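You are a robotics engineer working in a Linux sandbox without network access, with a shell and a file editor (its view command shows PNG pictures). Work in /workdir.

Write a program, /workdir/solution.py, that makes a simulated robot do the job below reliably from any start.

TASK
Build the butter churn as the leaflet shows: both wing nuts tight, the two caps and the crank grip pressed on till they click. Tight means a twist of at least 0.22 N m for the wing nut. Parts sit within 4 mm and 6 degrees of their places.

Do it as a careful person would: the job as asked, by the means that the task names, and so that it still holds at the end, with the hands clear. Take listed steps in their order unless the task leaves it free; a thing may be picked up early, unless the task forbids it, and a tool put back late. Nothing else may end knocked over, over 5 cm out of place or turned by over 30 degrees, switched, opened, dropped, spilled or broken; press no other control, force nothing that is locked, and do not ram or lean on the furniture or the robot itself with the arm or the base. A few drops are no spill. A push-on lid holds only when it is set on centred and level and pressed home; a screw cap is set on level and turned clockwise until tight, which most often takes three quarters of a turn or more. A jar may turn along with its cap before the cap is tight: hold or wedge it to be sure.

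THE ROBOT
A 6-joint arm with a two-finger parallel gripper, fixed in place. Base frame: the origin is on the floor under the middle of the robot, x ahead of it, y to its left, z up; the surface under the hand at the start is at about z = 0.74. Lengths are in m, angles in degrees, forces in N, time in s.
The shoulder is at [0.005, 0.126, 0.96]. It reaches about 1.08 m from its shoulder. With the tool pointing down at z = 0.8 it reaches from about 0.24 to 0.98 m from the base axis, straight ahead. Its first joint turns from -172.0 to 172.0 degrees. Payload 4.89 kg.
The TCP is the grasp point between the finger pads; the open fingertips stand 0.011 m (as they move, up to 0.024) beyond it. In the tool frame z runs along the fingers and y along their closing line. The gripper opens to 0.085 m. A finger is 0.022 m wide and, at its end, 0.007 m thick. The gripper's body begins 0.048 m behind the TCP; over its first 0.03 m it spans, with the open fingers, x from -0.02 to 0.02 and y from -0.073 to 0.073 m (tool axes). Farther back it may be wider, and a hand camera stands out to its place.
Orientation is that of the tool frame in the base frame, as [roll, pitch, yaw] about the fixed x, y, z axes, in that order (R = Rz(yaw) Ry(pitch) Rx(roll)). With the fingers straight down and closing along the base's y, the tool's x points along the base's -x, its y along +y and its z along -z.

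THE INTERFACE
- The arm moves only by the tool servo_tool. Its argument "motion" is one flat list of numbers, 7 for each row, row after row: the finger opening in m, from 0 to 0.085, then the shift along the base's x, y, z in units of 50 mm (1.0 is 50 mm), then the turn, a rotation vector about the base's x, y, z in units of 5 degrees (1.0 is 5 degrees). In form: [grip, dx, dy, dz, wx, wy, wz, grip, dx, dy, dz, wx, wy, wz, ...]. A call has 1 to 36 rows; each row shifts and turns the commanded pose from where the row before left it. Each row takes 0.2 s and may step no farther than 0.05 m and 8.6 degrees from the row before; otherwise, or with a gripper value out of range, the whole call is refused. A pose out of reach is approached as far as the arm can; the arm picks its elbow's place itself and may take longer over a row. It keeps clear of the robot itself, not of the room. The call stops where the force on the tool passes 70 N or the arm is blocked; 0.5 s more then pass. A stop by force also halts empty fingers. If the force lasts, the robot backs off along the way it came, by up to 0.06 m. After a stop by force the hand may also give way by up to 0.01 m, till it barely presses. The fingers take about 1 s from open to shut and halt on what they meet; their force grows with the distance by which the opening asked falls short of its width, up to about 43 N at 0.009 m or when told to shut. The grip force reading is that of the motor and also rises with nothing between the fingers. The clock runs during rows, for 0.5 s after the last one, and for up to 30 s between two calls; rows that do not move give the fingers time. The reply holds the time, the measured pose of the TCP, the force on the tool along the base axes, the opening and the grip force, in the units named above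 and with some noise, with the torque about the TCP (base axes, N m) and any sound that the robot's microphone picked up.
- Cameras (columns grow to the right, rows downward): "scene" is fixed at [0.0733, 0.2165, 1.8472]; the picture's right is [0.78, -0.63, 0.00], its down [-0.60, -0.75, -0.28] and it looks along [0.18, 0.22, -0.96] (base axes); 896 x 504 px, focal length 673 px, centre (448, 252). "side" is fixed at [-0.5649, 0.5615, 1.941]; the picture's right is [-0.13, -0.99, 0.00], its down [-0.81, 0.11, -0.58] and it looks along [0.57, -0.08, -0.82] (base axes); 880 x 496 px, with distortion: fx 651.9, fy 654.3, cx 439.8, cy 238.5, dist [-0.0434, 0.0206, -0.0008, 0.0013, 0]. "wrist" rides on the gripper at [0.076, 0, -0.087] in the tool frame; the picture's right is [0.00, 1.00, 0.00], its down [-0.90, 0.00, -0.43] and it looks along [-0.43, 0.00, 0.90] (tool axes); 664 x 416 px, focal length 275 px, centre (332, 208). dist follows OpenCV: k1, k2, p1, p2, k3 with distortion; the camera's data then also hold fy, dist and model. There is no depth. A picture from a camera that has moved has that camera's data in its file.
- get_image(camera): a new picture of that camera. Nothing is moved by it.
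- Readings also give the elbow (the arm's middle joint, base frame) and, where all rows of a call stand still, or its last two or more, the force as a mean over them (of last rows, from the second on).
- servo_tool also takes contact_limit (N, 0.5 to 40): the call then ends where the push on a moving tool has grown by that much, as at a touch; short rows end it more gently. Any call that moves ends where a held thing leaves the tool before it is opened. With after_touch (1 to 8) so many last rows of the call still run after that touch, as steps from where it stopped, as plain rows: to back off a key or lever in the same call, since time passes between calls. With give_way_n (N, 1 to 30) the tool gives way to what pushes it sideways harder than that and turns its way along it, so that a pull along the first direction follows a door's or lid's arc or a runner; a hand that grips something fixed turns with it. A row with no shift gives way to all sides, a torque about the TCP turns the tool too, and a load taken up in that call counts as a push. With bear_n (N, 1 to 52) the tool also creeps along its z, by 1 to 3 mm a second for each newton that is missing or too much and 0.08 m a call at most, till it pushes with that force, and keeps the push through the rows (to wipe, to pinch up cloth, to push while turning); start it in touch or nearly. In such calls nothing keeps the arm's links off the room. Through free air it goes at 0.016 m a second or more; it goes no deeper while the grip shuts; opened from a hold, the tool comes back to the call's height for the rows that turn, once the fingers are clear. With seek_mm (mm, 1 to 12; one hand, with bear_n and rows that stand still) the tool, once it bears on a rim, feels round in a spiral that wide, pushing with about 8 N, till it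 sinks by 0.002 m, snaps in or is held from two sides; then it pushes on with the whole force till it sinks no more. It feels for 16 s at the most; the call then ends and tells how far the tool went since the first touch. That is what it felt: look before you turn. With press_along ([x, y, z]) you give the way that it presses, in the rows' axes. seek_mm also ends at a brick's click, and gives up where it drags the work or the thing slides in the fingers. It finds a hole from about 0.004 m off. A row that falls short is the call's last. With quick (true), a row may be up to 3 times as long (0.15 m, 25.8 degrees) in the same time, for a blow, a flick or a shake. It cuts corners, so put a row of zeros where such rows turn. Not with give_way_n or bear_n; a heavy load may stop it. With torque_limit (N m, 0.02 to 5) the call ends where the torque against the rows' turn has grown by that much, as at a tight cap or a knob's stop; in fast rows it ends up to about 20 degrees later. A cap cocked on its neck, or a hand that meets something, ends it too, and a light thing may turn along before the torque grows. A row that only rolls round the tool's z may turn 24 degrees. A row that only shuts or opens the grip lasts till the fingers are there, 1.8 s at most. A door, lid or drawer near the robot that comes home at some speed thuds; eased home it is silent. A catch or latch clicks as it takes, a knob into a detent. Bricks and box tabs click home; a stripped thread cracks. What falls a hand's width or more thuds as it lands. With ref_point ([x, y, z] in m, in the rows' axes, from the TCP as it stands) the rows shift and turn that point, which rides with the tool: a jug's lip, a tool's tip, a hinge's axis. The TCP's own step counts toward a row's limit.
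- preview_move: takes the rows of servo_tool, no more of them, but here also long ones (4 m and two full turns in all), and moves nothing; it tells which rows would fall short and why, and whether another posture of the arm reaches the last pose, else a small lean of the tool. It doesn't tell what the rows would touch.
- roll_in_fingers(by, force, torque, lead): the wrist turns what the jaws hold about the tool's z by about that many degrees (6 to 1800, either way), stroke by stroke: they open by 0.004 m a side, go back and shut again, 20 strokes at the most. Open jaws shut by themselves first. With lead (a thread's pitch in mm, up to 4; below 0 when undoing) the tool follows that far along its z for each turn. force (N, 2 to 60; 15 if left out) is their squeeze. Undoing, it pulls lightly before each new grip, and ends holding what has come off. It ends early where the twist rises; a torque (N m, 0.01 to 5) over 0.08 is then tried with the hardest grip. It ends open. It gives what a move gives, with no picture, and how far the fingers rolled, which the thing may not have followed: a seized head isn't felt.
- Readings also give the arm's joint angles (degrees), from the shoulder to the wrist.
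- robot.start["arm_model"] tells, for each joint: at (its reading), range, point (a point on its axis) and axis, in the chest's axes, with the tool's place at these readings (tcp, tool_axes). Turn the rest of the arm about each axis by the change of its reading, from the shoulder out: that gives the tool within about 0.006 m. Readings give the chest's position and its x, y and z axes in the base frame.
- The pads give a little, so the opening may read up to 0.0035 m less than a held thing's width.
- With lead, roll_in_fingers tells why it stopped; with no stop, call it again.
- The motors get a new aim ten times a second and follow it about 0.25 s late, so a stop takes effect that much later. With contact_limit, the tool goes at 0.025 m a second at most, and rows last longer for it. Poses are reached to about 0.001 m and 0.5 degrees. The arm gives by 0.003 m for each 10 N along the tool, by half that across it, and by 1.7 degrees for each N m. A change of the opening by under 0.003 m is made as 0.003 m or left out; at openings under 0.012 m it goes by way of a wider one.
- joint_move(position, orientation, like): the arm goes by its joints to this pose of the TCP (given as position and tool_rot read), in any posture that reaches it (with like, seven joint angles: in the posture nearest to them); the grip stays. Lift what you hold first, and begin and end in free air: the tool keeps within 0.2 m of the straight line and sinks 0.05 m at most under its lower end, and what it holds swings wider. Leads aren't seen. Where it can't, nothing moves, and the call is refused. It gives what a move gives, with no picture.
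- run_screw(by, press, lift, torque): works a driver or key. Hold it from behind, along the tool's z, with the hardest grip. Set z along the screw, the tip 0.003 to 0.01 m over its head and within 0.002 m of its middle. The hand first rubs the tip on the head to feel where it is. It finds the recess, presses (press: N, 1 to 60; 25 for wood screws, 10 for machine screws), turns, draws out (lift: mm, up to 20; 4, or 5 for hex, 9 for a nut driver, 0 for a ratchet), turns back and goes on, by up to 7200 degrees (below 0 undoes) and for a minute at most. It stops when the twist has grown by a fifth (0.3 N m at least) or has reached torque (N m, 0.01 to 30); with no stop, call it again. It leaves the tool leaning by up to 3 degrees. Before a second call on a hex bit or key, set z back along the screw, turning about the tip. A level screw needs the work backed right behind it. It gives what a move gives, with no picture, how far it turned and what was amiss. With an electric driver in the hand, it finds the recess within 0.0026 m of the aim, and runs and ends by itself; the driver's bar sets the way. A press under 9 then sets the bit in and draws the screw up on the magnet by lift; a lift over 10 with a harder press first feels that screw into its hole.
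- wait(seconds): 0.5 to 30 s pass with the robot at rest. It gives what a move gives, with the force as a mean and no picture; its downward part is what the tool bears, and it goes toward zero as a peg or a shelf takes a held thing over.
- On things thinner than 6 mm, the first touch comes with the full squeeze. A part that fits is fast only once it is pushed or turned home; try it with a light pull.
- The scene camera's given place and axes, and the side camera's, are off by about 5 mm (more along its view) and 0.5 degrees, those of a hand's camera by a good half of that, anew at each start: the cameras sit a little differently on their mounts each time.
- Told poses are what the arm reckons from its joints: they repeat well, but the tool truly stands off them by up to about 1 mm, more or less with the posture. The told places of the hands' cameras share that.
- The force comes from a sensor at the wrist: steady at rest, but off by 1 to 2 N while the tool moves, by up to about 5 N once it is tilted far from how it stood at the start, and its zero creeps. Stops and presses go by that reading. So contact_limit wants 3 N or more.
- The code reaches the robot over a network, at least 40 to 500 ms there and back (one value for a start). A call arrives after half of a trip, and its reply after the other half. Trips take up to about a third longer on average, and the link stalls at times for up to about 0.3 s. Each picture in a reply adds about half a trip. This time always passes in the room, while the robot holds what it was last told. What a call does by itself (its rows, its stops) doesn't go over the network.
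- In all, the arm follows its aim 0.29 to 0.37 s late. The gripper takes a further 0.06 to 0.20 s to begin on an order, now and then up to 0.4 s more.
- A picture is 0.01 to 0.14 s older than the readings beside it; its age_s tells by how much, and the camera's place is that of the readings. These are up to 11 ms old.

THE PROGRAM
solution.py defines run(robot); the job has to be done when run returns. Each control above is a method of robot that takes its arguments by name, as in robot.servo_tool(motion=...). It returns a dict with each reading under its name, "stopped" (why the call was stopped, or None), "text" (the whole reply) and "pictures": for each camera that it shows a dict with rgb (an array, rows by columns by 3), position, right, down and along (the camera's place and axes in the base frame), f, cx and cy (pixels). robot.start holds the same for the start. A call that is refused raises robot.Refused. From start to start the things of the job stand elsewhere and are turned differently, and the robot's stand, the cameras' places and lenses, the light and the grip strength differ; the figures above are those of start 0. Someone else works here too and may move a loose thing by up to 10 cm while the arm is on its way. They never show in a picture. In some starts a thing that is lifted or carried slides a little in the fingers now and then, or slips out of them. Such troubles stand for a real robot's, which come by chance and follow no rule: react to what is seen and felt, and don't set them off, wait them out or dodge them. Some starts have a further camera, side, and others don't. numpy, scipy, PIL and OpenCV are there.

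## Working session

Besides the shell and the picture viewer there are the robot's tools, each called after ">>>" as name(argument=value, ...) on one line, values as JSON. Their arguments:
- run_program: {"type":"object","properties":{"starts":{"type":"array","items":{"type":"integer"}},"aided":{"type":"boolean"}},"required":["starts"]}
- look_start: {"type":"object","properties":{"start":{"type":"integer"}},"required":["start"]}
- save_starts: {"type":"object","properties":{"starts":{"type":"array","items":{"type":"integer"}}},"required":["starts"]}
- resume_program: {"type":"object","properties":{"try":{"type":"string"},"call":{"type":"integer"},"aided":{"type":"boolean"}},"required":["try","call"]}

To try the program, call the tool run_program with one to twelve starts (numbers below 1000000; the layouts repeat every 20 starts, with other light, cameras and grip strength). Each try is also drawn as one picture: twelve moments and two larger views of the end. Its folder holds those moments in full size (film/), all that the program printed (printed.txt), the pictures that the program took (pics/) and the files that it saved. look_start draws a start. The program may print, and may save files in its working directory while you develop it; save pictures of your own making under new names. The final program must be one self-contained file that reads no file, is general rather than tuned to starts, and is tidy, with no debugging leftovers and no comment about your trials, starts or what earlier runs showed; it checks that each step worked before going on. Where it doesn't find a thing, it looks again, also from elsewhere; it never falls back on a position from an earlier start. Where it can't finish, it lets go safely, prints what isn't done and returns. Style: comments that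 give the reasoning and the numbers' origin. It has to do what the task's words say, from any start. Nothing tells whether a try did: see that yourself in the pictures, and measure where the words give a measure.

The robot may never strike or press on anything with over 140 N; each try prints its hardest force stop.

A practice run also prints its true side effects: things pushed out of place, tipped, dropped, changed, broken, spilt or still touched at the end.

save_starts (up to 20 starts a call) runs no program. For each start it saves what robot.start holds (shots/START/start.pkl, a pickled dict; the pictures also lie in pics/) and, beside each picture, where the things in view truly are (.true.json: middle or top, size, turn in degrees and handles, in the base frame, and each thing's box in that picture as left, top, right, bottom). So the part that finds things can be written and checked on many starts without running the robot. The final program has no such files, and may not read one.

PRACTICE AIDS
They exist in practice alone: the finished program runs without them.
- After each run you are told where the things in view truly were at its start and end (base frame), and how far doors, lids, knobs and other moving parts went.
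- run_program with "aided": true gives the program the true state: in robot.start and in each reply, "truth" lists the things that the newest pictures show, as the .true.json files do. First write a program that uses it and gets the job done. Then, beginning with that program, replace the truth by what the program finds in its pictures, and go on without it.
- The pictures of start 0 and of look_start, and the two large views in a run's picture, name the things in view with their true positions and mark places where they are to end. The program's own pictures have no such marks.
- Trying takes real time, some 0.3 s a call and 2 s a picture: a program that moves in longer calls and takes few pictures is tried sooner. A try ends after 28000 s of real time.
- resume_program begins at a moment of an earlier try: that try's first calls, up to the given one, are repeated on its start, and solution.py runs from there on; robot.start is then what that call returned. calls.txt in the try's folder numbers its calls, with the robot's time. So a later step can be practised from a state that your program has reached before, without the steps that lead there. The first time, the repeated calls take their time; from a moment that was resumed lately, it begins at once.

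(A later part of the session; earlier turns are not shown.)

```bash
cd /workdir; ls; ls src dev runs; wc -l src/*.py dev/*.py; cat src/1_geometry.py src/2_shapes.py
```

```text
__pycache__
dev
pics
runs
shots
solution.py
src
start0
dev:
base.py
build.sh
debug.py
e0.py
ed.py
hand.pkl
lib.py
m1.py
m2.py
m3.py
m4.py
m5.py
m6.py
m7.py
m8.py
m_scene0.png
m_scene1.png
m_wrist0.png
m_wrist1.png
meas.py
mont.py
sheet.py
show.py
survey0.py
t1.py
t2.py
t3.py
t4.py
t5.py
t6.py
t7.py
t8.py
tab.py
v.png
v2.png
x.py

runs:
002_start0
003_start0
004_start0
005_start0
006_start0
007_start0
010_start1
010_start11
010_start2
010_start3
010_start7
010_start8
011_start0
012_start0
013_start0

src:
1_geometry.py
2_shapes.py
3_vision.py
4_arm.py
5_bench.py
6_job.py
   66 src/1_geometry.py
  163 src/2_shapes.py
  256 src/3_vision.py
  115 src/4_arm.py
  138 src/5_bench.py
  163 src/6_job.py
   30 dev/base.py
   54 dev/debug.py
    6 dev/e0.py
    5 dev/ed.py
   30 dev/lib.py
   12 dev/m1.py
   17 dev/m2.py
    8 dev/m3.py
   50 dev/m4.py
   24 dev/m5.py
   29 dev/m6.py
    9 dev/m7.py
   10 dev/m8.py
   90 dev/meas.py
   14 dev/mont.py
    8 dev/sheet.py
   12 dev/show.py
   24 dev/survey0.py
   14 dev/t1.py
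   10 dev/t2.py
    6 dev/t3.py
   14 dev/t4.py
   18 dev/t5.py
   15 dev/t6.py
    5 dev/t7.py
    6 dev/t8.py
   26 dev/tab.py
   26 dev/x.py
 1473 total
"""Builds the butter churn of the leaflet, guided by the wrist camera and the wrist's force sensor.

Every part is modelled as a stack of flat slabs. A part is found by matching the model's outline and
colour to pictures from above, and measured by fitting the model's edges to closer pictures. It is
measured again in the fingers, brought onto its seat under a force limit, and looked at once more
after the hand has let go.

Lengths are in mm, angles in degrees, forces in N. A pose is a 4 x 4 matrix. The "hand" frame is the
tool frame turned upright: origin at the TCP, z up along the fingers, y along their closing line and
x the way the wrist camera looks (the hand's "heading").
"""
import cv2
import numpy as np
from numpy.linalg import inv, norm
from scipy.spatial.transform import Rotation


class Trouble(Exception):
    """A step did not work; the message says how."""


# ---------------------------------------------------------------------------------------- geometry

def frame(place=(0, 0, 0), turn=(0, 0, 0)):
    """The pose with this origin and this rotation vector."""
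    pose = np.eye(4)
    pose[:3, :3] = Rotation.from_rotvec(turn, degrees=True).as_matrix()
    pose[:3, 3] = place
    return pose


def at(x=0.0, y=0.0, z=0.0, yaw=0.0):
    return frame((x, y, z), (0, 0, yaw))


def apply(pose, points):
    return np.asarray(points, float) @ pose[:3, :3].T + pose[:3, 3]


def turn_of(pose):
    return Rotation.from_matrix(pose[:3, :3]).as_rotvec(degrees=True)


def yaw_of(pose):
    return np.degrees(np.arctan2(pose[1, 0] - pose[0, 1], pose[0, 0] + pose[1, 1]))


def tilt_of(pose):
    return np.degrees(np.arccos(min(pose[2, 2], 1.0)))


def level(pose):
    return at(*pose[:3, 3], yaw_of(pose))


def wrap(angle, period=360.0):
    return (angle + period / 2) % period - period / 2


def bearing(point):
    return np.degrees(np.arctan2(point[1], point[0]))


def towards(angle):
    return np.array([np.cos(np.radians(angle)), np.sin(np.radians(angle))])

# ------------------------------------------------------------------------------------------ shapes

def circle(radius, x=0.0, y=0.0):
    return np.array([x, y]) + radius * towards(np.arange(0, 360, 360 / 72)).T


def box(width, length, x=0.0, y=0.0):
    return np.array([x, y]) + np.array([[1, 1], [-1, 1], [-1, -1], [1, -1]]) * [width / 2, length / 2]


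def diamond(side):
    return side / np.sqrt(2) * towards(np.arange(0, 360, 90)).T


def star(count, flank, root=()):
    """Outline of `count` teeth, one on the x axis. `flank`: (radius, width) of a tooth, root to tip."""
    tooth = [(r, -w / 2) for r, w in flank] + [(r, w / 2) for r, w in flank[::-1]] + list(root)
    tooth = np.c_[tooth, np.zeros(len(tooth))]
    return np.vstack([apply(at(yaw=360 * i / count), tooth)[:, :2] for i in range(count)])


class Slab:
    """An upright prism from `bottom` to `top`, with a counter-clockwise outline and through holes."""
    CELL = 0.25     # of the map of distances to the outline; finer than a pixel at the closest view
    MARGIN = 12.0   # of that map round the outline

    def __init__(self, bottom, top, outline, *holes, colour=None):
        self.bottom, self.top, self.colour = bottom, top, colour
        self.loops = [outline] + [hole[::-1] for hole in holes]
        self.corner = outline.min(0) - self.MARGIN
        columns, rows = ((np.ptp(outline, axis=0) + 2 * self.MARGIN) / self.CELL).astype(int)
        solid = np.zeros((rows, columns), np.uint8)
        cv2.fillPoly(solid, [np.int32((loop - self.corner) / self.CELL * 16) for loop in self.loops], 1, shift=4)
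        self.distances = self.CELL * (cv2.distanceTransform(1 - solid, cv2.DIST_L2, 5)
                                      - cv2.distanceTransform(solid, cv2.DIST_L2, 5))
        self.rim, self.tangents = (np.vstack(part) for part in zip(*map(self._sample, self.loops)))

    @staticmethod
    def _sample(loop):
        """Evenly spread points of a loop (1.2 mm apart, fewer on long loops) and its direction there."""
        sides = np.roll(loop, -1, 0) - loop
        lengths = norm(sides, axis=1)
        ends = np.cumsum(lengths)
        count = int(np.clip(ends[-1] / 1.2, 16, 200 if len(loop) < 100 else 400))
        along = (np.arange(count) + 0.5) * ends[-1] / count
        side = np.searchsorted(ends, along)
        tangents = sides[side] / lengths[side, None]
        return loop[side] + tangents * (along - ends[side] + lengths[side])[:, None], tangents

    def distance(self, points):
        """How far points lie outside the cross-section (negative inside), at most about MARGIN."""
        cell = np.rint((points[..., :2] - self.corner) / self.CELL).astype(int)
        rows, columns = self.distances.shape
        return self.distances[np.clip(cell[..., 1], 0, rows - 1), np.clip(cell[..., 0], 0, columns - 1)]

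    def edges(self, eye):
        """Points, directions and weights of the edges that face `eye`."""
        flat = np.c_[self.tangents, np.zeros(len(self.rim))]
        outward = np.c_[flat[:, 1], -flat[:, 0]]
        facing = np.sum(outward * (eye[:2] - self.rim), 1) > 0
        # Contact shadows blur a lower rim, so it counts for less.
        found = [(np.c_[self.rim, np.full(len(flat), self.top)], flat, 1.0),
                 (np.c_[self.rim, np.full(len(flat), self.bottom)][facing], flat[facing], 0.4)]
        count = min(int((self.top - self.bottom - 1) / 1.5), 40)
        heights = np.linspace(self.bottom, self.top, count + 2)[1:-1]
        # Upright edges show where the outline turns away from the eye; on teeth they are too crowded.
        outline = self.loops[0]
        sides = np.roll(outline, -1, 0) - outline
        facing = np.sum(np.c_[sides[:, 1], -sides[:, 0]] * (eye[:2] - outline), 1) > 0
        turning = outline[facing != np.roll(facing, 1)]
        if len(turning) <= 4:
            found += [(np.c_[np.tile(xy, (count, 1)), heights], np.tile([0, 0, 1.0], (count, 1)), 1.0)
                      for xy in turning]
        return [(points, directions, np.full(len(points), weight)) for points, directions, weight in found]

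    def hides(self, points, eye, slack):
        """Which points are hidden from `eye` by this slab, grown by `slack`."""
        rise = eye[2] - points[:, 2]
        enter = np.clip((self.bottom - slack - points[:, 2]) / rise, 0, 1)
        leave = np.clip((self.top + slack - points[:, 2]) / rise, 0, 1)
        hidden = np.zeros(len(points), bool)
        near = leave > enter
        if near.any():
            rays = (eye - points[near])[:, :2]
            longest = (norm(rays, axis=1) * (leave - enter)[near]).max()
            steps = np.linspace(0, 1, int(longest / np.clip(-self.distances.min(), 0.7, 3)) + 2)
            share = enter[near, None] + (leave - enter)[near, None] * steps
            hidden[near] = self.distance(points[near, None, :2] + share[..., None] * rays[:, None]).min(1) < slack
        return hidden


class Shape:
    """A part, its origin in the middle of its underside. It looks the same after a turn by `period`."""

    def __init__(self, name, period, *slabs):
        self.name, self.period, self.slabs = name, period, slabs
        self.height = max(slab.top for slab in slabs)
        self.radius = max(norm(slab.loops[0], axis=1).max() for slab in slabs)

    def hides(self, points, eye, slack):
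        return np.any([slab.hides(points, eye, slack) for slab in self.slabs], 0)

    def edges(self, eye):
        """Points, directions and weights of the edges that can be seen from `eye`."""
        points, directions, weights = (np.concatenate(part) for part in
                                       zip(*(edge for slab in self.slabs for edge in slab.edges(eye))))
        seen = ~self.hides(points, eye, -0.4)   # shrunk, or an edge would be hidden by its own slab
        return points[seen], directions[seen], weights[seen]

    def clearance(self, points):
        """How far points stay from the part, at most about Slab.MARGIN."""
        return np.min([np.maximum(slab.distance(points), points[:, 2] - slab.top) for slab in self.slabs], 0)


# Sizes as measured with the wrist camera; colours (RGB) as it sees the top faces in neutral light.
GREEN, WOOD, BRASS, CREAM = (70, 97, 78), (178, 152, 110), (180, 150, 72), (208, 210, 187)
RED, BLACK, STEEL = (163, 65, 55), (49, 50, 49), (160, 165, 162)
ROUND = 0.0          # the period of a part that looks the same at any turn
POST_X = 85.0        # the stand's posts, and the bridge's end holes, from the middle
AXLE_Y = -52.5       # the crank wheel's axle on the bridge
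CRANK_Y = -25.9      # the crank pin on the wheel

STAND = Shape("stand", 180,
              Slab(0, 23.3, box(228.7, 154.4), colour=GREEN),
              Slab(24, 36, circle(55.5), circle(52.5)),
              *(Slab(bottom, top, circle(radius, x)) for x in (-POST_X, POST_X)
                for bottom, top, radius in ((24, 152.5, 6.8), (152.5, 156, 14.7), (156, 179.5, 3.9))))
SEAT = Shape("rubber seat", ROUND, Slab(0, 5, circle(50.1), circle(35.7), colour=BLACK))
POT = Shape("pot", ROUND,
            Slab(19, 105, circle(58), circle(56.9)), Slab(0, 8, circle(49.7)),
            Slab(8, 17.3, circle(9), circle(3.8), colour=(175, 170, 150)))
SHAFT = Shape("shaft", 90,
              Slab(0, 17, circle(3.5)), Slab(17, 21, circle(8.9), colour=(185, 190, 187)),
              Slab(21, 163, diamond(8)), Slab(163, 173, circle(3)))
DASHER = Shape("dasher", 180,
               Slab(0, 11.5, star(6, [(11.7, 5.3), (35.5, 5.3)]), circle(8), colour=WOOD),
               Slab(0, 20, circle(12), diamond(8), colour=WOOD))
SPACER = Shape("spacer", ROUND, Slab(0, 20, circle(10.85), circle(5.8), colour=(97, 77, 64)))
LID = Shape("splash lid", ROUND,
            Slab(6, 9, circle(60), circle(8), colour=CREAM),
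            Slab(0, 21.3, circle(13.4), circle(6.9)))
BRIDGE = Shape("bridge", 360,
               Slab(0, 12, np.array([[101.75, 15.85], [-101.75, 15.85], [-101.75, -15.85], [-14.9, -15.85],
                                     [-14.9, -66.4], [14.9, -66.4], [14.9, -15.85], [101.75, -15.85]]),
                    circle(8.73), circle(4.5, POST_X), circle(4.5, -POST_X), colour=GREEN),
               Slab(12, 40, circle(4.9, 0, AXLE_Y)), Slab(40, 50, circle(3.9, 0, AXLE_Y)))
WASHER = Shape("thrust washer", ROUND, Slab(0, 4, circle(13), circle(5.2), colour=CREAM))
BUSH = Shape("flanged bush", ROUND,
             Slab(0, 9, circle(8.4), circle(5.8)), Slab(9, 12, circle(11.65), circle(5.8), colour=BRASS))
NUT = Shape("wing nut", 180,
            Slab(0, 11, circle(8.2), circle(3.9), colour=STEEL),
            Slab(4, 18, box(10, 3.7, 12)), Slab(4, 18, box(10, 3.7, -12)))
GEAR = Shape("small gear", 90,
             Slab(0, 12, star(12, [(11.7, 4.3), (14.4, 3.7), (17.2, 1.6)]), circle(7), colour=BRASS),
             Slab(12, 23.6, circle(9.7), diamond(8.13), colour=BRASS))
WHEEL = Shape("crank wheel", 360,
              Slab(0, 12, star(30, [(34.1, 4.1), (36, 4.0), (39.6, 1.9)]), circle(7), colour=RED),
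              Slab(12, 23.7, circle(12.45), circle(4.95), colour=RED),
              Slab(12, 34.3, circle(3.6, 0, CRANK_Y)))
AXLE_CAP = Shape("black cap", ROUND, Slab(0, 14, circle(10.6), colour=BLACK))
SHAFT_CAP = Shape("yellow cap", ROUND, Slab(0, 14, circle(8.1), colour=(198, 165, 60)))
GRIP = Shape("crank grip", ROUND, Slab(0, 41, circle(9.3), colour=(104, 73, 53)))
```

```bash
cd /workdir; cat src/3_vision.py
```

```text
# ------------------------------------------------------------------------------------------ vision

TOOL = frame(turn=(0, 180, 0))   # the tool frame in the hand frame
OPEN = 85.0

# The wrist camera in the hand frame, by its drawing; its axes are the picture's right, down and along.
MOUNT = TOOL @ frame((76.33, 0, -86.66), (0, -25.43, 0)) @ at(yaw=90)

# Straight stretches of the fully open hand's outline as this camera sees it, in the tool frame (the
# -y finger; the other is its mirror image). Measured once from the gripper's pictures.
HAND_OUTLINE = np.array([
    [[-11.18, -42.82, 6.05], [-11.17, -42.76, -24.79]], [[11.15, -48.00, 7.07], [10.99, -42.67, 6.98]],
    [[6.78, -42.31, 9.77], [-4.19, -42.42, 10.03]], [[16.67, -30.80, -47.96], [16.68, -24.24, -55.63]],
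    [[10.19, -14.32, -48.92], [10.18, -8.79, -48.92]], [[12.00, -72.96, -48.76], [11.93, -73.98, -41.30]],
    [[7.35, -65.65, -33.60], [7.30, -61.41, -31.96]], [[7.01, -56.03, -22.05], [7.04, -56.02, -12.91]],
    [[10.17, -6.60, -49.27], [10.14, -1.29, -50.67]]])


def finger_length(opening):
    """How far the fingertips stand below the TCP: they swing on links as the hand shuts."""
    return float(np.interp(opening, [0, 20, 30, 45, 60, 85], [23.8, 23.9, 23.3, 21.7, 18.9, 11.0]))


def hand_blocks(opening):
    """The pads, the links behind them and the palm as boxes (low corner, high corner) in the hand frame."""
    tip, half = -finger_length(opening), opening / 2
    blocks = [((-20, -45, 48), (20, 45, 80))]
    for low, high in (((-11, half, tip), (11, half + 7.5, tip + 38)),
                      ((-11, half + 3, tip + 19), (11, half + 15, tip + 38)),
                      ((-14, half, tip + 38), (14, half + 31, 60))):
        blocks += [(low, high), ((low[0], -high[1], low[2]), (high[0], -low[1], high[2]))]
    return np.array(blocks, float)


def sample(image, pixels):
    """The image's values at any array of pixel positions."""
    flat = pixels.reshape(-1, pixels.shape[-2], 2).astype(np.float32)
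    values = cv2.remap(image, flat, None, cv2.INTER_LINEAR, borderMode=cv2.BORDER_REPLICATE)
    return values.reshape(*pixels.shape[:-1], -1)


class View:
    """A wrist picture with the pose of the hand that took it."""

    def __init__(self, picture, hand, mount, opening):
        self.image = cv2.GaussianBlur(picture["rgb"].astype(np.float32), (0, 0), 0.7)
        self.focal = picture["f"]
        self.centre = np.array([picture["cx"], picture["cy"]]) - 0.5
        self.hand, self.mount, self.opening = hand, mount, opening
        self.free = np.zeros(self.image.shape[:2], np.uint8)
        self.free[3:-3, 3:-3] = 1
        for low, high in hand_blocks(opening):
            corners = np.stack(np.meshgrid(*np.c_[low - 0.7, high + 0.7]), -1).reshape(-1, 3)
            cv2.fillConvexPoly(self.free, cv2.convexHull(np.int32(self.project(apply(hand, corners)))), 0)

    @property
    def camera(self):
        return self.hand @ self.mount

    @property
    def eye(self):
        return self.camera[:3, 3]

    def project(self, points):
        local = apply(inv(self.camera), points)
        return local[..., :2] / np.maximum(local[..., 2:], 1.0) * self.focal + self.centre

    def shows(self, pixels):
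        """Which pixels lie in the picture and are not covered by the hand."""
        rows, columns = self.free.shape
        pixels = np.rint(pixels).astype(int)
        return self.free[np.clip(pixels[..., 1], 0, rows - 1), np.clip(pixels[..., 0], 0, columns - 1)] > 0

    def normals(self, points, directions):
        """Pixels of edge points, and the unit normals of their edges in the picture."""
        pixels = self.project(points)
        along = self.project(points + 0.1 * directions) - pixels
        along /= norm(along, axis=1, keepdims=True) + 1e-9
        return pixels, np.c_[along[:, 1], -along[:, 0]]

    def find_edges(self, pixels, normals, reach):
        """Offset and strength of the strongest edge within about `reach` pixels along each normal."""
        steps = np.arange(-reach - 1, reach + 1.01, 0.5)
        line = pixels[:, None] + normals[:, None] * steps[:, None]
        beside = np.c_[-normals[:, 1], normals[:, 0]][:, None] * 0.7
        profile = sum(sample(self.image, line + k * beside) for k in (-1, 0, 1)) / 3
        slope = norm(profile[:, 2:] - profile[:, :-2], axis=2)
        before, here, after, steps = slope[:, :-2], slope[:, 1:-1], slope[:, 2:], steps[2:-2]
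        peaks = here * (here >= before) * (here >= after)
        best = np.arange(len(pixels)), np.argmax(peaks * np.exp(-0.5 * (steps / (0.8 * reach)) ** 2), 1)
        bend = np.minimum(before[best] - 2 * here[best] + after[best], -1e-6)
        return steps[best[1]] + np.clip(0.25 * (before[best] - after[best]) / bend, -0.5, 0.5), peaks[best]


def visible_edges(shape, pose, view, others):
    """The shape's edges (points, directions, weights; base frame) that the view shows past `others`."""
    points, directions, weights = shape.edges(apply(inv(pose), view.eye))
    points, directions = apply(pose, points), directions @ pose[:3, :3].T
    seen = view.shows(view.project(points))
    for other in others:
        if norm(other.pose[:2, 3] - pose[:2, 3]) < other.shape.radius + shape.radius + 150 and seen.any():
            into = inv(other.pose)
            seen[seen] = ~other.shape.hides(apply(into, points[seen]), apply(into, view.eye), 0.3)
    return points[seen], directions[seen], weights[seen]


def fit(shape, pose, views, spread, others=(), pivot=None, reaches=(5, 3, 2, 2)):
    """Moves `pose` until the shape's edges lie on those in the views.

    `spread` is how far it is thought to be off: along and about the axes of `pivot` (by default its own).
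    Returns the pose and the share of the model's edges that the pictures confirm.
    """
    pivot = pose if pivot is None else pivot
    local, step, share = inv(pivot) @ pose, np.zeros(6), 0.0
    prior = 1 / (np.array(spread, float) + 1e-4) ** 2

    def posed(step):
        return pivot @ frame(step[:3], step[3:]) @ local

    for reach in reaches:
        pose, rows = posed(step), []
        for view in views:
            points, directions, weights = visible_edges(shape, pose, view, others)
            if len(points):
                pixels, normals = view.normals(points, directions)
                offsets, strengths = view.find_edges(pixels, normals, reach)
                own = apply(inv(pose), points)
                slopes = [np.sum((view.project(apply(posed(step + 0.01 * axis), own)) - pixels) * normals, 1) / 0.01
                          for axis in np.eye(6)]
                rows.append(np.c_[np.transpose(slopes), offsets, strengths, weights])
        if not rows:
            return pose, 0.0
        rows = np.vstack(rows)
        slopes, (offsets, strengths, weights) = rows[:, :6], rows[:, 6:].T
        # Picture grain makes slopes of up to 3 grey levels a pixel; from 20 on an edge is as good as any.
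        trust = weights * np.clip((strengths - 2) / 18, 0, 1)
        change = np.zeros(6)
        for width in np.geomspace(reach, max(0.3, reach / 8), 5):
            # An edge is good to 0.25 pixel, but neighbours err alike: hence 0.7 pixel for each point.
            weighted = slopes.T * trust / (1 + ((offsets - slopes @ change) / width) ** 2) / 0.7 ** 2
            change = np.linalg.solve(weighted @ slopes + np.diag(prior), weighted @ offsets - prior * step)
        step = step + change
        confirmed = np.clip((strengths - 2) / 4, 0, 1) * np.exp(-0.5 * ((offsets - slopes @ change) / 0.6) ** 2)
        share = np.sum(weights * confirmed) / (np.sum(weights) + 5)
    return posed(step), share


def calibrate(views):
    """The camera's true mount, from where it sees the open hand; it sits about 2 mm off its drawing."""
    # Most views show the light table behind the dark hand, so a high percentile gives a clean outline.
    grey = np.percentile([view.image.mean(2) for view in views], 70, axis=0).astype(np.float32)
    ends = apply(TOOL, np.vstack([HAND_OUTLINE, HAND_OUTLINE[:, ::-1] * [1, -1, 1]]))
    points = (ends[:, :1] + (ends[:, 1:] - ends[:, :1]) * np.linspace(0, 1, 10)[:, None]).reshape(-1, 3)
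    directions = np.repeat(ends[:, 1] - ends[:, 0], 10, 0) / 10
    probe = View({"rgb": views[0].image, "f": views[0].focal, "cx": views[0].centre[0] + 0.5,
                  "cy": views[0].centre[1] + 0.5}, np.eye(4), MOUNT, OPEN)

    def seen_with(step):
        probe.mount = MOUNT @ frame(step[:3], step[3:6])
        return probe.normals(points, directions)

    # The seventh unknown is how far blur shifts a dark-to-light edge, in pixels.
    step, prior = np.zeros(7), 1 / np.array([2.5, 2.5, 2.5, 0.2, 0.2, 0.2, 0.3]) ** 2
    for reach in (24, 16, 10, 6, 3, 2, 2):
        pixels, normals = seen_with(step)
        slopes = np.c_[np.transpose([np.sum((seen_with(step + 0.01 * axis)[0] - pixels) * normals, 1) / 0.01
                                     for axis in np.eye(7)[:6]]), np.ones(len(points))]
        steps = np.arange(-reach, reach + 0.01, 0.25)
        line = pixels[:, None] + normals[:, None] * steps[:, None]
        rise = np.maximum(sample(grey, line + normals[:, None] / 2) - sample(grey, line - normals[:, None] / 2), 0)[..., 0]
        peak = steps[np.argmax(rise * np.exp(-0.5 * (steps / reach) ** 2), 1)]
        around = rise ** 2 * (abs(steps - peak[:, None]) <= 1.5)
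        offsets = around @ steps / (around.sum(1) + 1e-9) - step[6]
        trust = np.clip(rise.max(1) / 8, 0, 1) * (pixels[:, 1] < len(grey) - 4) * (abs(pixels - probe.centre)[:, 0] < 328)
        change = np.zeros(7)
        for width in np.geomspace(reach, max(0.2, reach / 8), 6):
            weighted = slopes.T * trust / (1 + ((offsets - slopes @ change) / width) ** 2) / 0.25 ** 2
            change = np.linalg.solve(weighted @ slopes + np.diag(prior), weighted @ offsets - prior * step)
        step = step + change
    return MOUNT @ frame(step[:3], step[3:6]), np.median(abs(offsets - slopes @ change))


def likeness(colours, colour):
    """0 to 1: how well colours match a given one. Lamps change brightness far more than they change hue."""
    ratio = np.log((colours + 10) / (np.array(colour, np.float32) + 10))
    brightness = ratio.mean(-1, keepdims=True)
    return np.exp(-0.5 * ((brightness[..., 0] / 0.5) ** 2 + (norm(ratio - brightness, axis=-1) / 0.2) ** 2))


def colour_match(shape, pose, views):
    """How well the shape's top faces have their colours, in the view where they match best."""
    matches = []
    for view in views:
        eye, found = apply(inv(pose), view.eye), []
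        for slab in (slab for slab in shape.slabs if slab.colour):
            inward = np.c_[-slab.tangents[:, 1], slab.tangents[:, 0]] * min(-0.8 * slab.distances.min(), 3)
            points = np.c_[slab.rim + inward, np.full(len(inward), slab.top)]
            pixels = view.project(apply(pose, points[~shape.hides(points, eye, -0.4)]))
            found += list(likeness(sample(view.image, pixels), slab.colour)[view.shows(pixels)]) if len(pixels) else []
        matches += [np.median(found)] if found else []
    return max(matches, default=0.0) if any(slab.colour for slab in shape.slabs) else 1.0


def grain(image):
    """The direction of an image's edges as (cos, sin) of twice its angle, fading where they are faint."""
    image = cv2.GaussianBlur(image, (0, 0), 0.6).reshape(*image.shape[:2], -1)
    down, right = np.gradient(image, axis=(0, 1))
    scale = np.sum(right ** 2 + down ** 2, 2) + 5.0 ** 2
    return np.sum(right ** 2 - down ** 2, 2) / scale, np.sum(2 * right * down, 2) / scale


def scan(shape, view, base, centre, half, count=3):
    """The likeliest poses of the shape standing at height `base`, within `half` of `centre` in x and y.

    The picture is redrawn as seen from straight above, once for each slab's height, and matched against
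    the slabs' outlines and colours at every place and turn.
    """
    pixel = (view.eye[2] - base) / view.focal
    cell = max(pixel, min(shape.radius / 14, 3.0))
    reach = int(shape.radius / cell) + 3
    line = np.arange(-int(half / cell) - reach, int(half / cell) + reach + 1) * cell
    grid = np.stack(np.meshgrid(centre[0] + line, centre[1] + line, [0.0]), -1)[:, :, 0]
    patch = np.stack(np.meshgrid(*[np.arange(-reach, reach + 1) * cell] * 2, [0.0]), -1)[:, :, 0]
    image = cv2.GaussianBlur(view.image, (0, 0), 0.4 * cell / pixel)
    layers = []
    for slab in shape.slabs:
        if base + slab.top < view.eye[2] - 40:
            pixels = view.project(grid + [0, 0, base + slab.top])
            colours, shown = sample(image, pixels), view.shows(pixels).astype(np.float32)
            layers.append((slab, [part * shown for part in grain(colours)],
                           slab.colour and likeness(colours, slab.colour) * shown))

    def match(field, template):
        return cv2.filter2D(field, -1, np.float32(template), borderType=cv2.BORDER_CONSTANT)

    turns = max(1, int(np.ceil(np.radians(shape.period) * shape.radius / (3 * cell))))
    scores = []
    for yaw in np.arange(turns) * shape.period / turns:
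        own = apply(at(yaw=-yaw), patch)
        edges, edge_total, tint, tint_total = 0, 0, 0, 0
        for slab, directions, tints in layers:
            inside = np.clip(0.5 - slab.distance(own) / cell, 0, 1)
            bare = np.all([other.distance(own) > -1 for other in shape.slabs if other.top > slab.top], 0)
            for field, template in zip(directions, grain(np.float32(20 * inside))):
                edges, edge_total = edges + match(field, template * bare), edge_total + np.sum((template * bare) ** 2)
            if slab.colour:
                tint, tint_total = tint + match(tints, inside * bare), tint_total + np.sum(inside * bare)
        scores.append(edges / edge_total * (tint / tint_total if tint_total else 1))
    best, poses = np.max(scores, 0), []
    for _ in range(count):
        row, column = np.unravel_index(np.argmax(best), best.shape)
        turn = np.argmax([score[row, column] for score in scores])
        poses.append(at(*grid[row, column, :2], base, turn * shape.period / turns))
        best[norm(grid - grid[row, column], axis=2) < min(shape.radius, 25)] = -1
    return poses
```

```bash
cd /workdir; cat src/4_arm.py src/5_bench.py
```

```text
# --------------------------------------------------------------------------------------------- arm

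def shoulder_angle(point):
    """The first joint's angle with the TCP above `point`: its axis is at x = 60, the wrist 134 beside the arm."""
    offset = np.asarray(point)[:2] - [60, 0]
    return bearing(offset) - np.degrees(np.arcsin(min(134 / norm(offset), 1)))


def wrist_roll(hand):
    """The last joint's angle; it stops at about 170 either way."""
    return wrap(shoulder_angle(hand[:3, 3]) - yaw_of(hand))


def within_reach(hand):
    """The pose, drawn in or pushed out to where the arm reaches with the fingers down.

    Upper arm and forearm span 817 from the shoulder at z = 960 to a wrist 242 above and 100 behind the TCP.
    Close by, the wrist would meet the robot's body; preview_move gave those limits.
    """
    place, height = hand[:2, 3], hand[2, 3]
    place = place * max(np.interp(height, [800, 900, 1020, 1110], [305, 345, 390, 410]) / norm(place), 1)
    farthest = np.hypot(np.sqrt(812 ** 2 - (height + 242 - 960) ** 2) + 100, 134)
    place = [60, 0] + (place - [60, 0]) * min(farthest / norm(place - [60, 0]), 1)
    return at(*place - hand[:2, 3]) @ hand


class Arm:
    """Moves the hand and keeps its latest readings."""

    def __init__(self, robot):
        self.robot, self.mount, self.opening = robot, MOUNT, OPEN
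        self.read(robot.start)
        self.aim = self.pose   # rows add to the commanded pose, which the readings miss by up to 0.6

    def read(self, reply):
        tool = frame(1000 * np.array(reply["position"]))
        tool[:3, :3] = Rotation.from_euler("xyz", reply["tool_rot"], degrees=True).as_matrix()
        self.pose = tool @ inv(TOOL)
        self.width = 1000 * reply["gripper_width"]
        self.force, self.torque = np.array(reply["ft_force"]), np.array(reply["ft_torque"])
        self.stopped, self.text = reply["stopped"], reply["text"]

    def run(self, poses, **limits):
        """Sends one row for each pose. Returns whether the robot cut the call short."""
        for first in range(0, len(poses), 36):
            rows, aims = [], [self.aim]
            for pose in poses[first:first + 36]:
                # The robot rounds a row to 0.1; rounding here keeps the sum of the rows known.
                shift, turn = (pose - aims[-1])[:3, 3].round(1), turn_of(pose @ inv(aims[-1])).round(1)
                rows += [self.opening / 1000, *shift / 50, *turn / 5]
                aims.append(frame(aims[-1][:3, 3] + shift, turn) @ at(*-aims[-1][:3, 3]) @ aims[-1])
            self.read(self.robot.servo_tool(motion=[float(value) for value in rows], **limits))
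            self.aim = aims[-1]
            if "bear_n" in limits or self.stopped:
                self.aim = self.pose
                way = (aims[-1] - aims[0])[:3, 3]
                if "bear_n" not in limits and norm(way) > 1:   # the command stays on the rows' line
                    self.aim = at(*aims[0][:3, 3] - self.pose[:3, 3]
                                  + way * (way @ (self.pose - aims[0])[:3, 3]) / (way @ way)) @ self.pose
                return bool(self.stopped)
        return False

    def path(self, goal, pace, ease=False):
        """Poses on the straight way to `goal`, at most `pace` and 8 degrees apart, rolling the way the wrist can."""
        start = self.aim
        swing = (shoulder_angle(goal[:3, 3]) - shoulder_angle(start[:3, 3])) - (wrist_roll(goal) - wrist_roll(start))
        leans = [turn_of(inv(level(pose)) @ pose) for pose in (start, goal)]
        count = max(norm((goal - start)[:3, 3]) / pace, (abs(swing) + norm(leans[1] - leans[0])) / 8)
        shares = np.linspace(0, 1, int(count * (1.6 if ease else 1)) + 2)[1:]
        if ease:
            shares = (1 - np.cos(np.pi * shares)) / 2
        return [at(*(start + share * (goal - start))[:3, 3], yaw_of(start) + share * swing)
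                @ frame(turn=leans[0] + share * (leans[1] - leans[0])) for share in shares]

    def move(self, goal, pace=45):
        """Goes to `goal` through free air, and rests there for two rows so that the readings are steady."""
        if self.run([within_reach(pose) for pose in self.path(goal, pace, ease=True) + [goal] * 2]):
            raise Trouble(f"a move was cut short ({self.stopped})")
        if norm((self.pose - goal)[:3, 3]) > 4:
            self.aim = self.pose
            raise Trouble("the arm fell short of its aim")

    def feel(self, goal, limit, pace=4):
        """Goes slowly towards `goal` until the push has grown by `limit`. Returns whether it has."""
        return self.run(self.path(goal, pace), contact_limit=limit)

    def lift(self, height, pace=45):
        self.move(at(z=height) @ self.aim, pace)

    def set_opening(self, opening):
        self.opening = float(np.clip(opening, 0, OPEN))
        self.run([self.aim] * 3)

    def settle(self, goal, point, tolerance):
        """Brings `point` (hand frame) to within `tolerance` of where `goal` has it, in x and y.

        The arm ends each move up to 0.6 off its aim and ignores smaller corrections, but the readings
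        show the miss, and it differs with each approach. So the hand steps aside and comes back.
        """
        self.move(goal)
        for turn in range(0, 20 * 137, 137):
            if norm((apply(self.pose, point) - apply(goal, point))[:2]) < tolerance * (1 + turn / 2000):
                break
            # A miss that keeps its direction is an error in the reckoned aim; a quarter of each is put down to that.
            self.aim = at(*(self.pose - self.aim)[:3, 3] / 4) @ self.aim
            self.run([at(*3 * towards(turn), 1) @ goal, goal, goal, goal])

    def look(self):
        picture = self.robot.get_image(camera="wrist")["pictures"]["wrist"]
        hand = self.pose.copy()
        # The picture's axes tell the hand's turn more finely than the readings' tenths of a degree.
        axes = np.transpose([picture["right"], picture["down"], picture["along"]])
        hand[:3, :3] = Rotation.from_matrix(axes @ MOUNT[:3, :3].T).as_matrix()
        return View(picture, hand, self.mount, self.width)

# ------------------------------------------------------------------------------------------- bench

TABLE = 740.0
SURVEY_HEIGHT = 1020.0   # of the TCP: the fingertips pass over the leaflet, the tallest thing on the table
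KIT = [POT, LID, SEAT, BRIDGE, WHEEL, DASHER, DASHER, GEAR, WASHER, BUSH, GRIP, SPACER, AXLE_CAP, SHAFT_CAP,
       NUT, NUT, SHAFT]
# Turns by which a part's larger features repeat, so that only a small one (pin, square) tells them apart.
NEAR_TWINS = {WHEEL: (-12, 12), GEAR: (-30, 30), DASHER: (-60, 60), SHAFT: (-30, 30)}


class Thing:
    """A part on the bench and where it was last seen."""

    def __init__(self, shape, pose):
        self.shape, self.pose, self.built = shape, pose, False

    def covers(self, pose):
        return self.shape.clearance(apply(inv(self.pose), [[*pose[:2, 3], self.pose[2, 3]]]))[0] < 0 \
            or norm((pose - self.pose)[:2, 3]) < min(self.shape.radius, 50)


def identify(shape, pose, views, others):
    """Fits the shape near `pose` to the nearest views. Returns the pose and a score from 0 to 1."""
    middle = apply(pose, [0, 0, shape.height / 2])
    views = sorted((view for view in views if view.shows(view.project(middle))),
                   key=lambda view: norm(view.eye[:2] - middle[:2]))[:4]
    if len(views) < 2:   # only from two places can a thing be told from its picture on the leaflet
        return pose, 0.0
    lean = 6 if shape is BRIDGE else 0   # long enough to lie across a tray's rim
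    pose, share = fit(shape, pose, views, (3, 3, 5, lean, lean, 5 if shape.period else 0), others,
                      reaches=(8, 6, 4, 3, 2, 2) if shape.radius > 45 else (4, 3, 2, 2))
    return pose, share * np.sqrt(colour_match(shape, pose, views))


def best_twin(shape, pose, views, spread, others):
    """Like fit, but also tries the turns at which the shape looks nearly the same."""
    return max((fit(shape, pose @ at(yaw=turn), views, spread, others, reaches=(3, 2, 2))
                for turn in (0, *NEAR_TWINS.get(shape, ()))), key=lambda result: result[1])


class Bench:
    """Knows where things are, and moves the hand between them."""

    def __init__(self, robot):
        self.arm = Arm(robot)
        self.things = []
        self.held, self.in_hand = None, None

    def others(self, thing=None):
        """What may be in the way of `thing`, the part in the fingers included."""
        if self.held:
            self.held.pose = self.arm.pose @ self.in_hand
        return [other for other in self.things if other is not thing]

    def safe_height(self, start, end):
        """The lowest TCP height at which the hand and its load pass over everything between two places."""
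        hang, girth = finger_length(self.arm.width), 60.0
        if self.held:
            hang = max(hang, -self.in_hand[2, 3]) + self.held.shape.radius * np.sin(np.radians(tilt_of(self.in_hand)))
            girth = max(girth, norm(self.in_hand[:2, 3]) + self.held.shape.radius)
        way, height = np.linspace(start[:2, 3], end[:2, 3], 40), TABLE + 30 + hang
        for thing in self.others(self.held):
            gap = norm(way - thing.pose[:2, 3], axis=1).min() - thing.shape.radius
            top = thing.pose[2, 3] + thing.shape.height + 15
            # The camera stands out to 110 from the fingers, but no lower than 50 above the TCP.
            height = max(height, top + hang if gap < girth + 10 else top - 50 if gap < 120 else 0)
        return height

    def travel(self, goal):
        """Up, across and down to `goal`."""
        start = self.arm.aim
        height = max(self.safe_height(start, goal), start[2, 3], goal[2, 3])
        for pose in (start, goal):
            corner = within_reach(at(z=height - pose[2, 3]) @ pose)
            if min(norm((corner - end)[:3, 3]) for end in (start, goal)) > 1:
                self.arm.move(corner)
        self.arm.move(goal)

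    def survey(self, places, heading):
        """Pictures from high above these places, with the hand open."""
        views = []
        self.arm.opening = OPEN
        for place in places:
            self.travel(within_reach(at(*place[:2], SURVEY_HEIGHT, heading)))
            views.append(self.arm.look())
        return views

    def spot(self, shape, views, searched):
        """Looks for a loose part of this shape, not yet known, in the `searched` ones of the views."""
        base = TABLE if shape is STAND else TABLE + (10 if shape in (SEAT, WASHER, BRIDGE) else 4)   # on sticks, on a tray
        tried, best, best_score = [], None, 0.42   # true parts score 0.5 to 0.9, look-alikes under 0.4
        for view in searched:
            for pose in scan(shape, view, base, view.hand[:2, 3], 230):
                if any(thing.covers(pose) for thing in self.things) or any(norm(pose - old) < 2 for old in tried):
                    continue
                tried.append(pose)
                pose, score = identify(shape, pose, views, self.things)
                if score > best_score and TABLE - 4 < pose[2, 3] < TABLE + 35:
                    best, best_score = pose, score
        if best is None:
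            return None
        self.things.append(Thing(shape, best))
        return self.things[-1]

    def search(self, shape, around):
        """Looks for a part from above `around`, then from ever farther off."""
        views = []
        for distance, count in ((40, 2), (200, 6), (400, 12)):
            for angle in bearing(around) + 90 + np.arange(count) * 360 / count:
                place = around[:2] + distance * towards(angle)
                views += self.survey([place], bearing(place))
                thing = len(views) > 1 and self.spot(shape, views, views[-2:])
                if thing:
                    return thing, views
        raise Trouble(f"the {shape.name} is nowhere to be seen")

    def take_stock(self):
        """Finds the stand and the parts beside it, and calibrates the camera on the way."""
        # The scene camera was put up to watch the work, so the search begins where it points.
        scene = self.arm.robot.start["pictures"]["scene"]
        eye, along = 1000 * np.array(scene["position"]), np.array(scene["along"])
        self.arm.lift(max(SURVEY_HEIGHT - self.arm.pose[2, 3], 0))
        stand, views = self.search(STAND, eye + along * (TABLE - eye[2]) / along[2])
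        # The stand looks the same from both sides; its y axis is taken to point away from the robot.
        if abs(wrap(yaw_of(stand.pose) + 90 - bearing(stand.pose[:2, 3]))) > 90:
            stand.pose = stand.pose @ at(yaw=180)
        stand.built = True
        # One view covers about 400 x 300; these overlap, so that all within an arm's length is seen twice.
        places = [(side * x, y, 0) for side in (-1, 1) for x, y in ((210, -130), (380, -90), (380, 130), (210, 110))[::-side]]
        sides = self.survey(apply(stand.pose, places), yaw_of(stand.pose) + 90)
        views += sides
        self.arm.mount, _ = calibrate(views)
        for view in views:
            view.mount = self.arm.mount
        stand.pose, _ = identify(STAND, stand.pose, views, ())
        for shape in KIT:
            self.spot(shape, views, sides)
```

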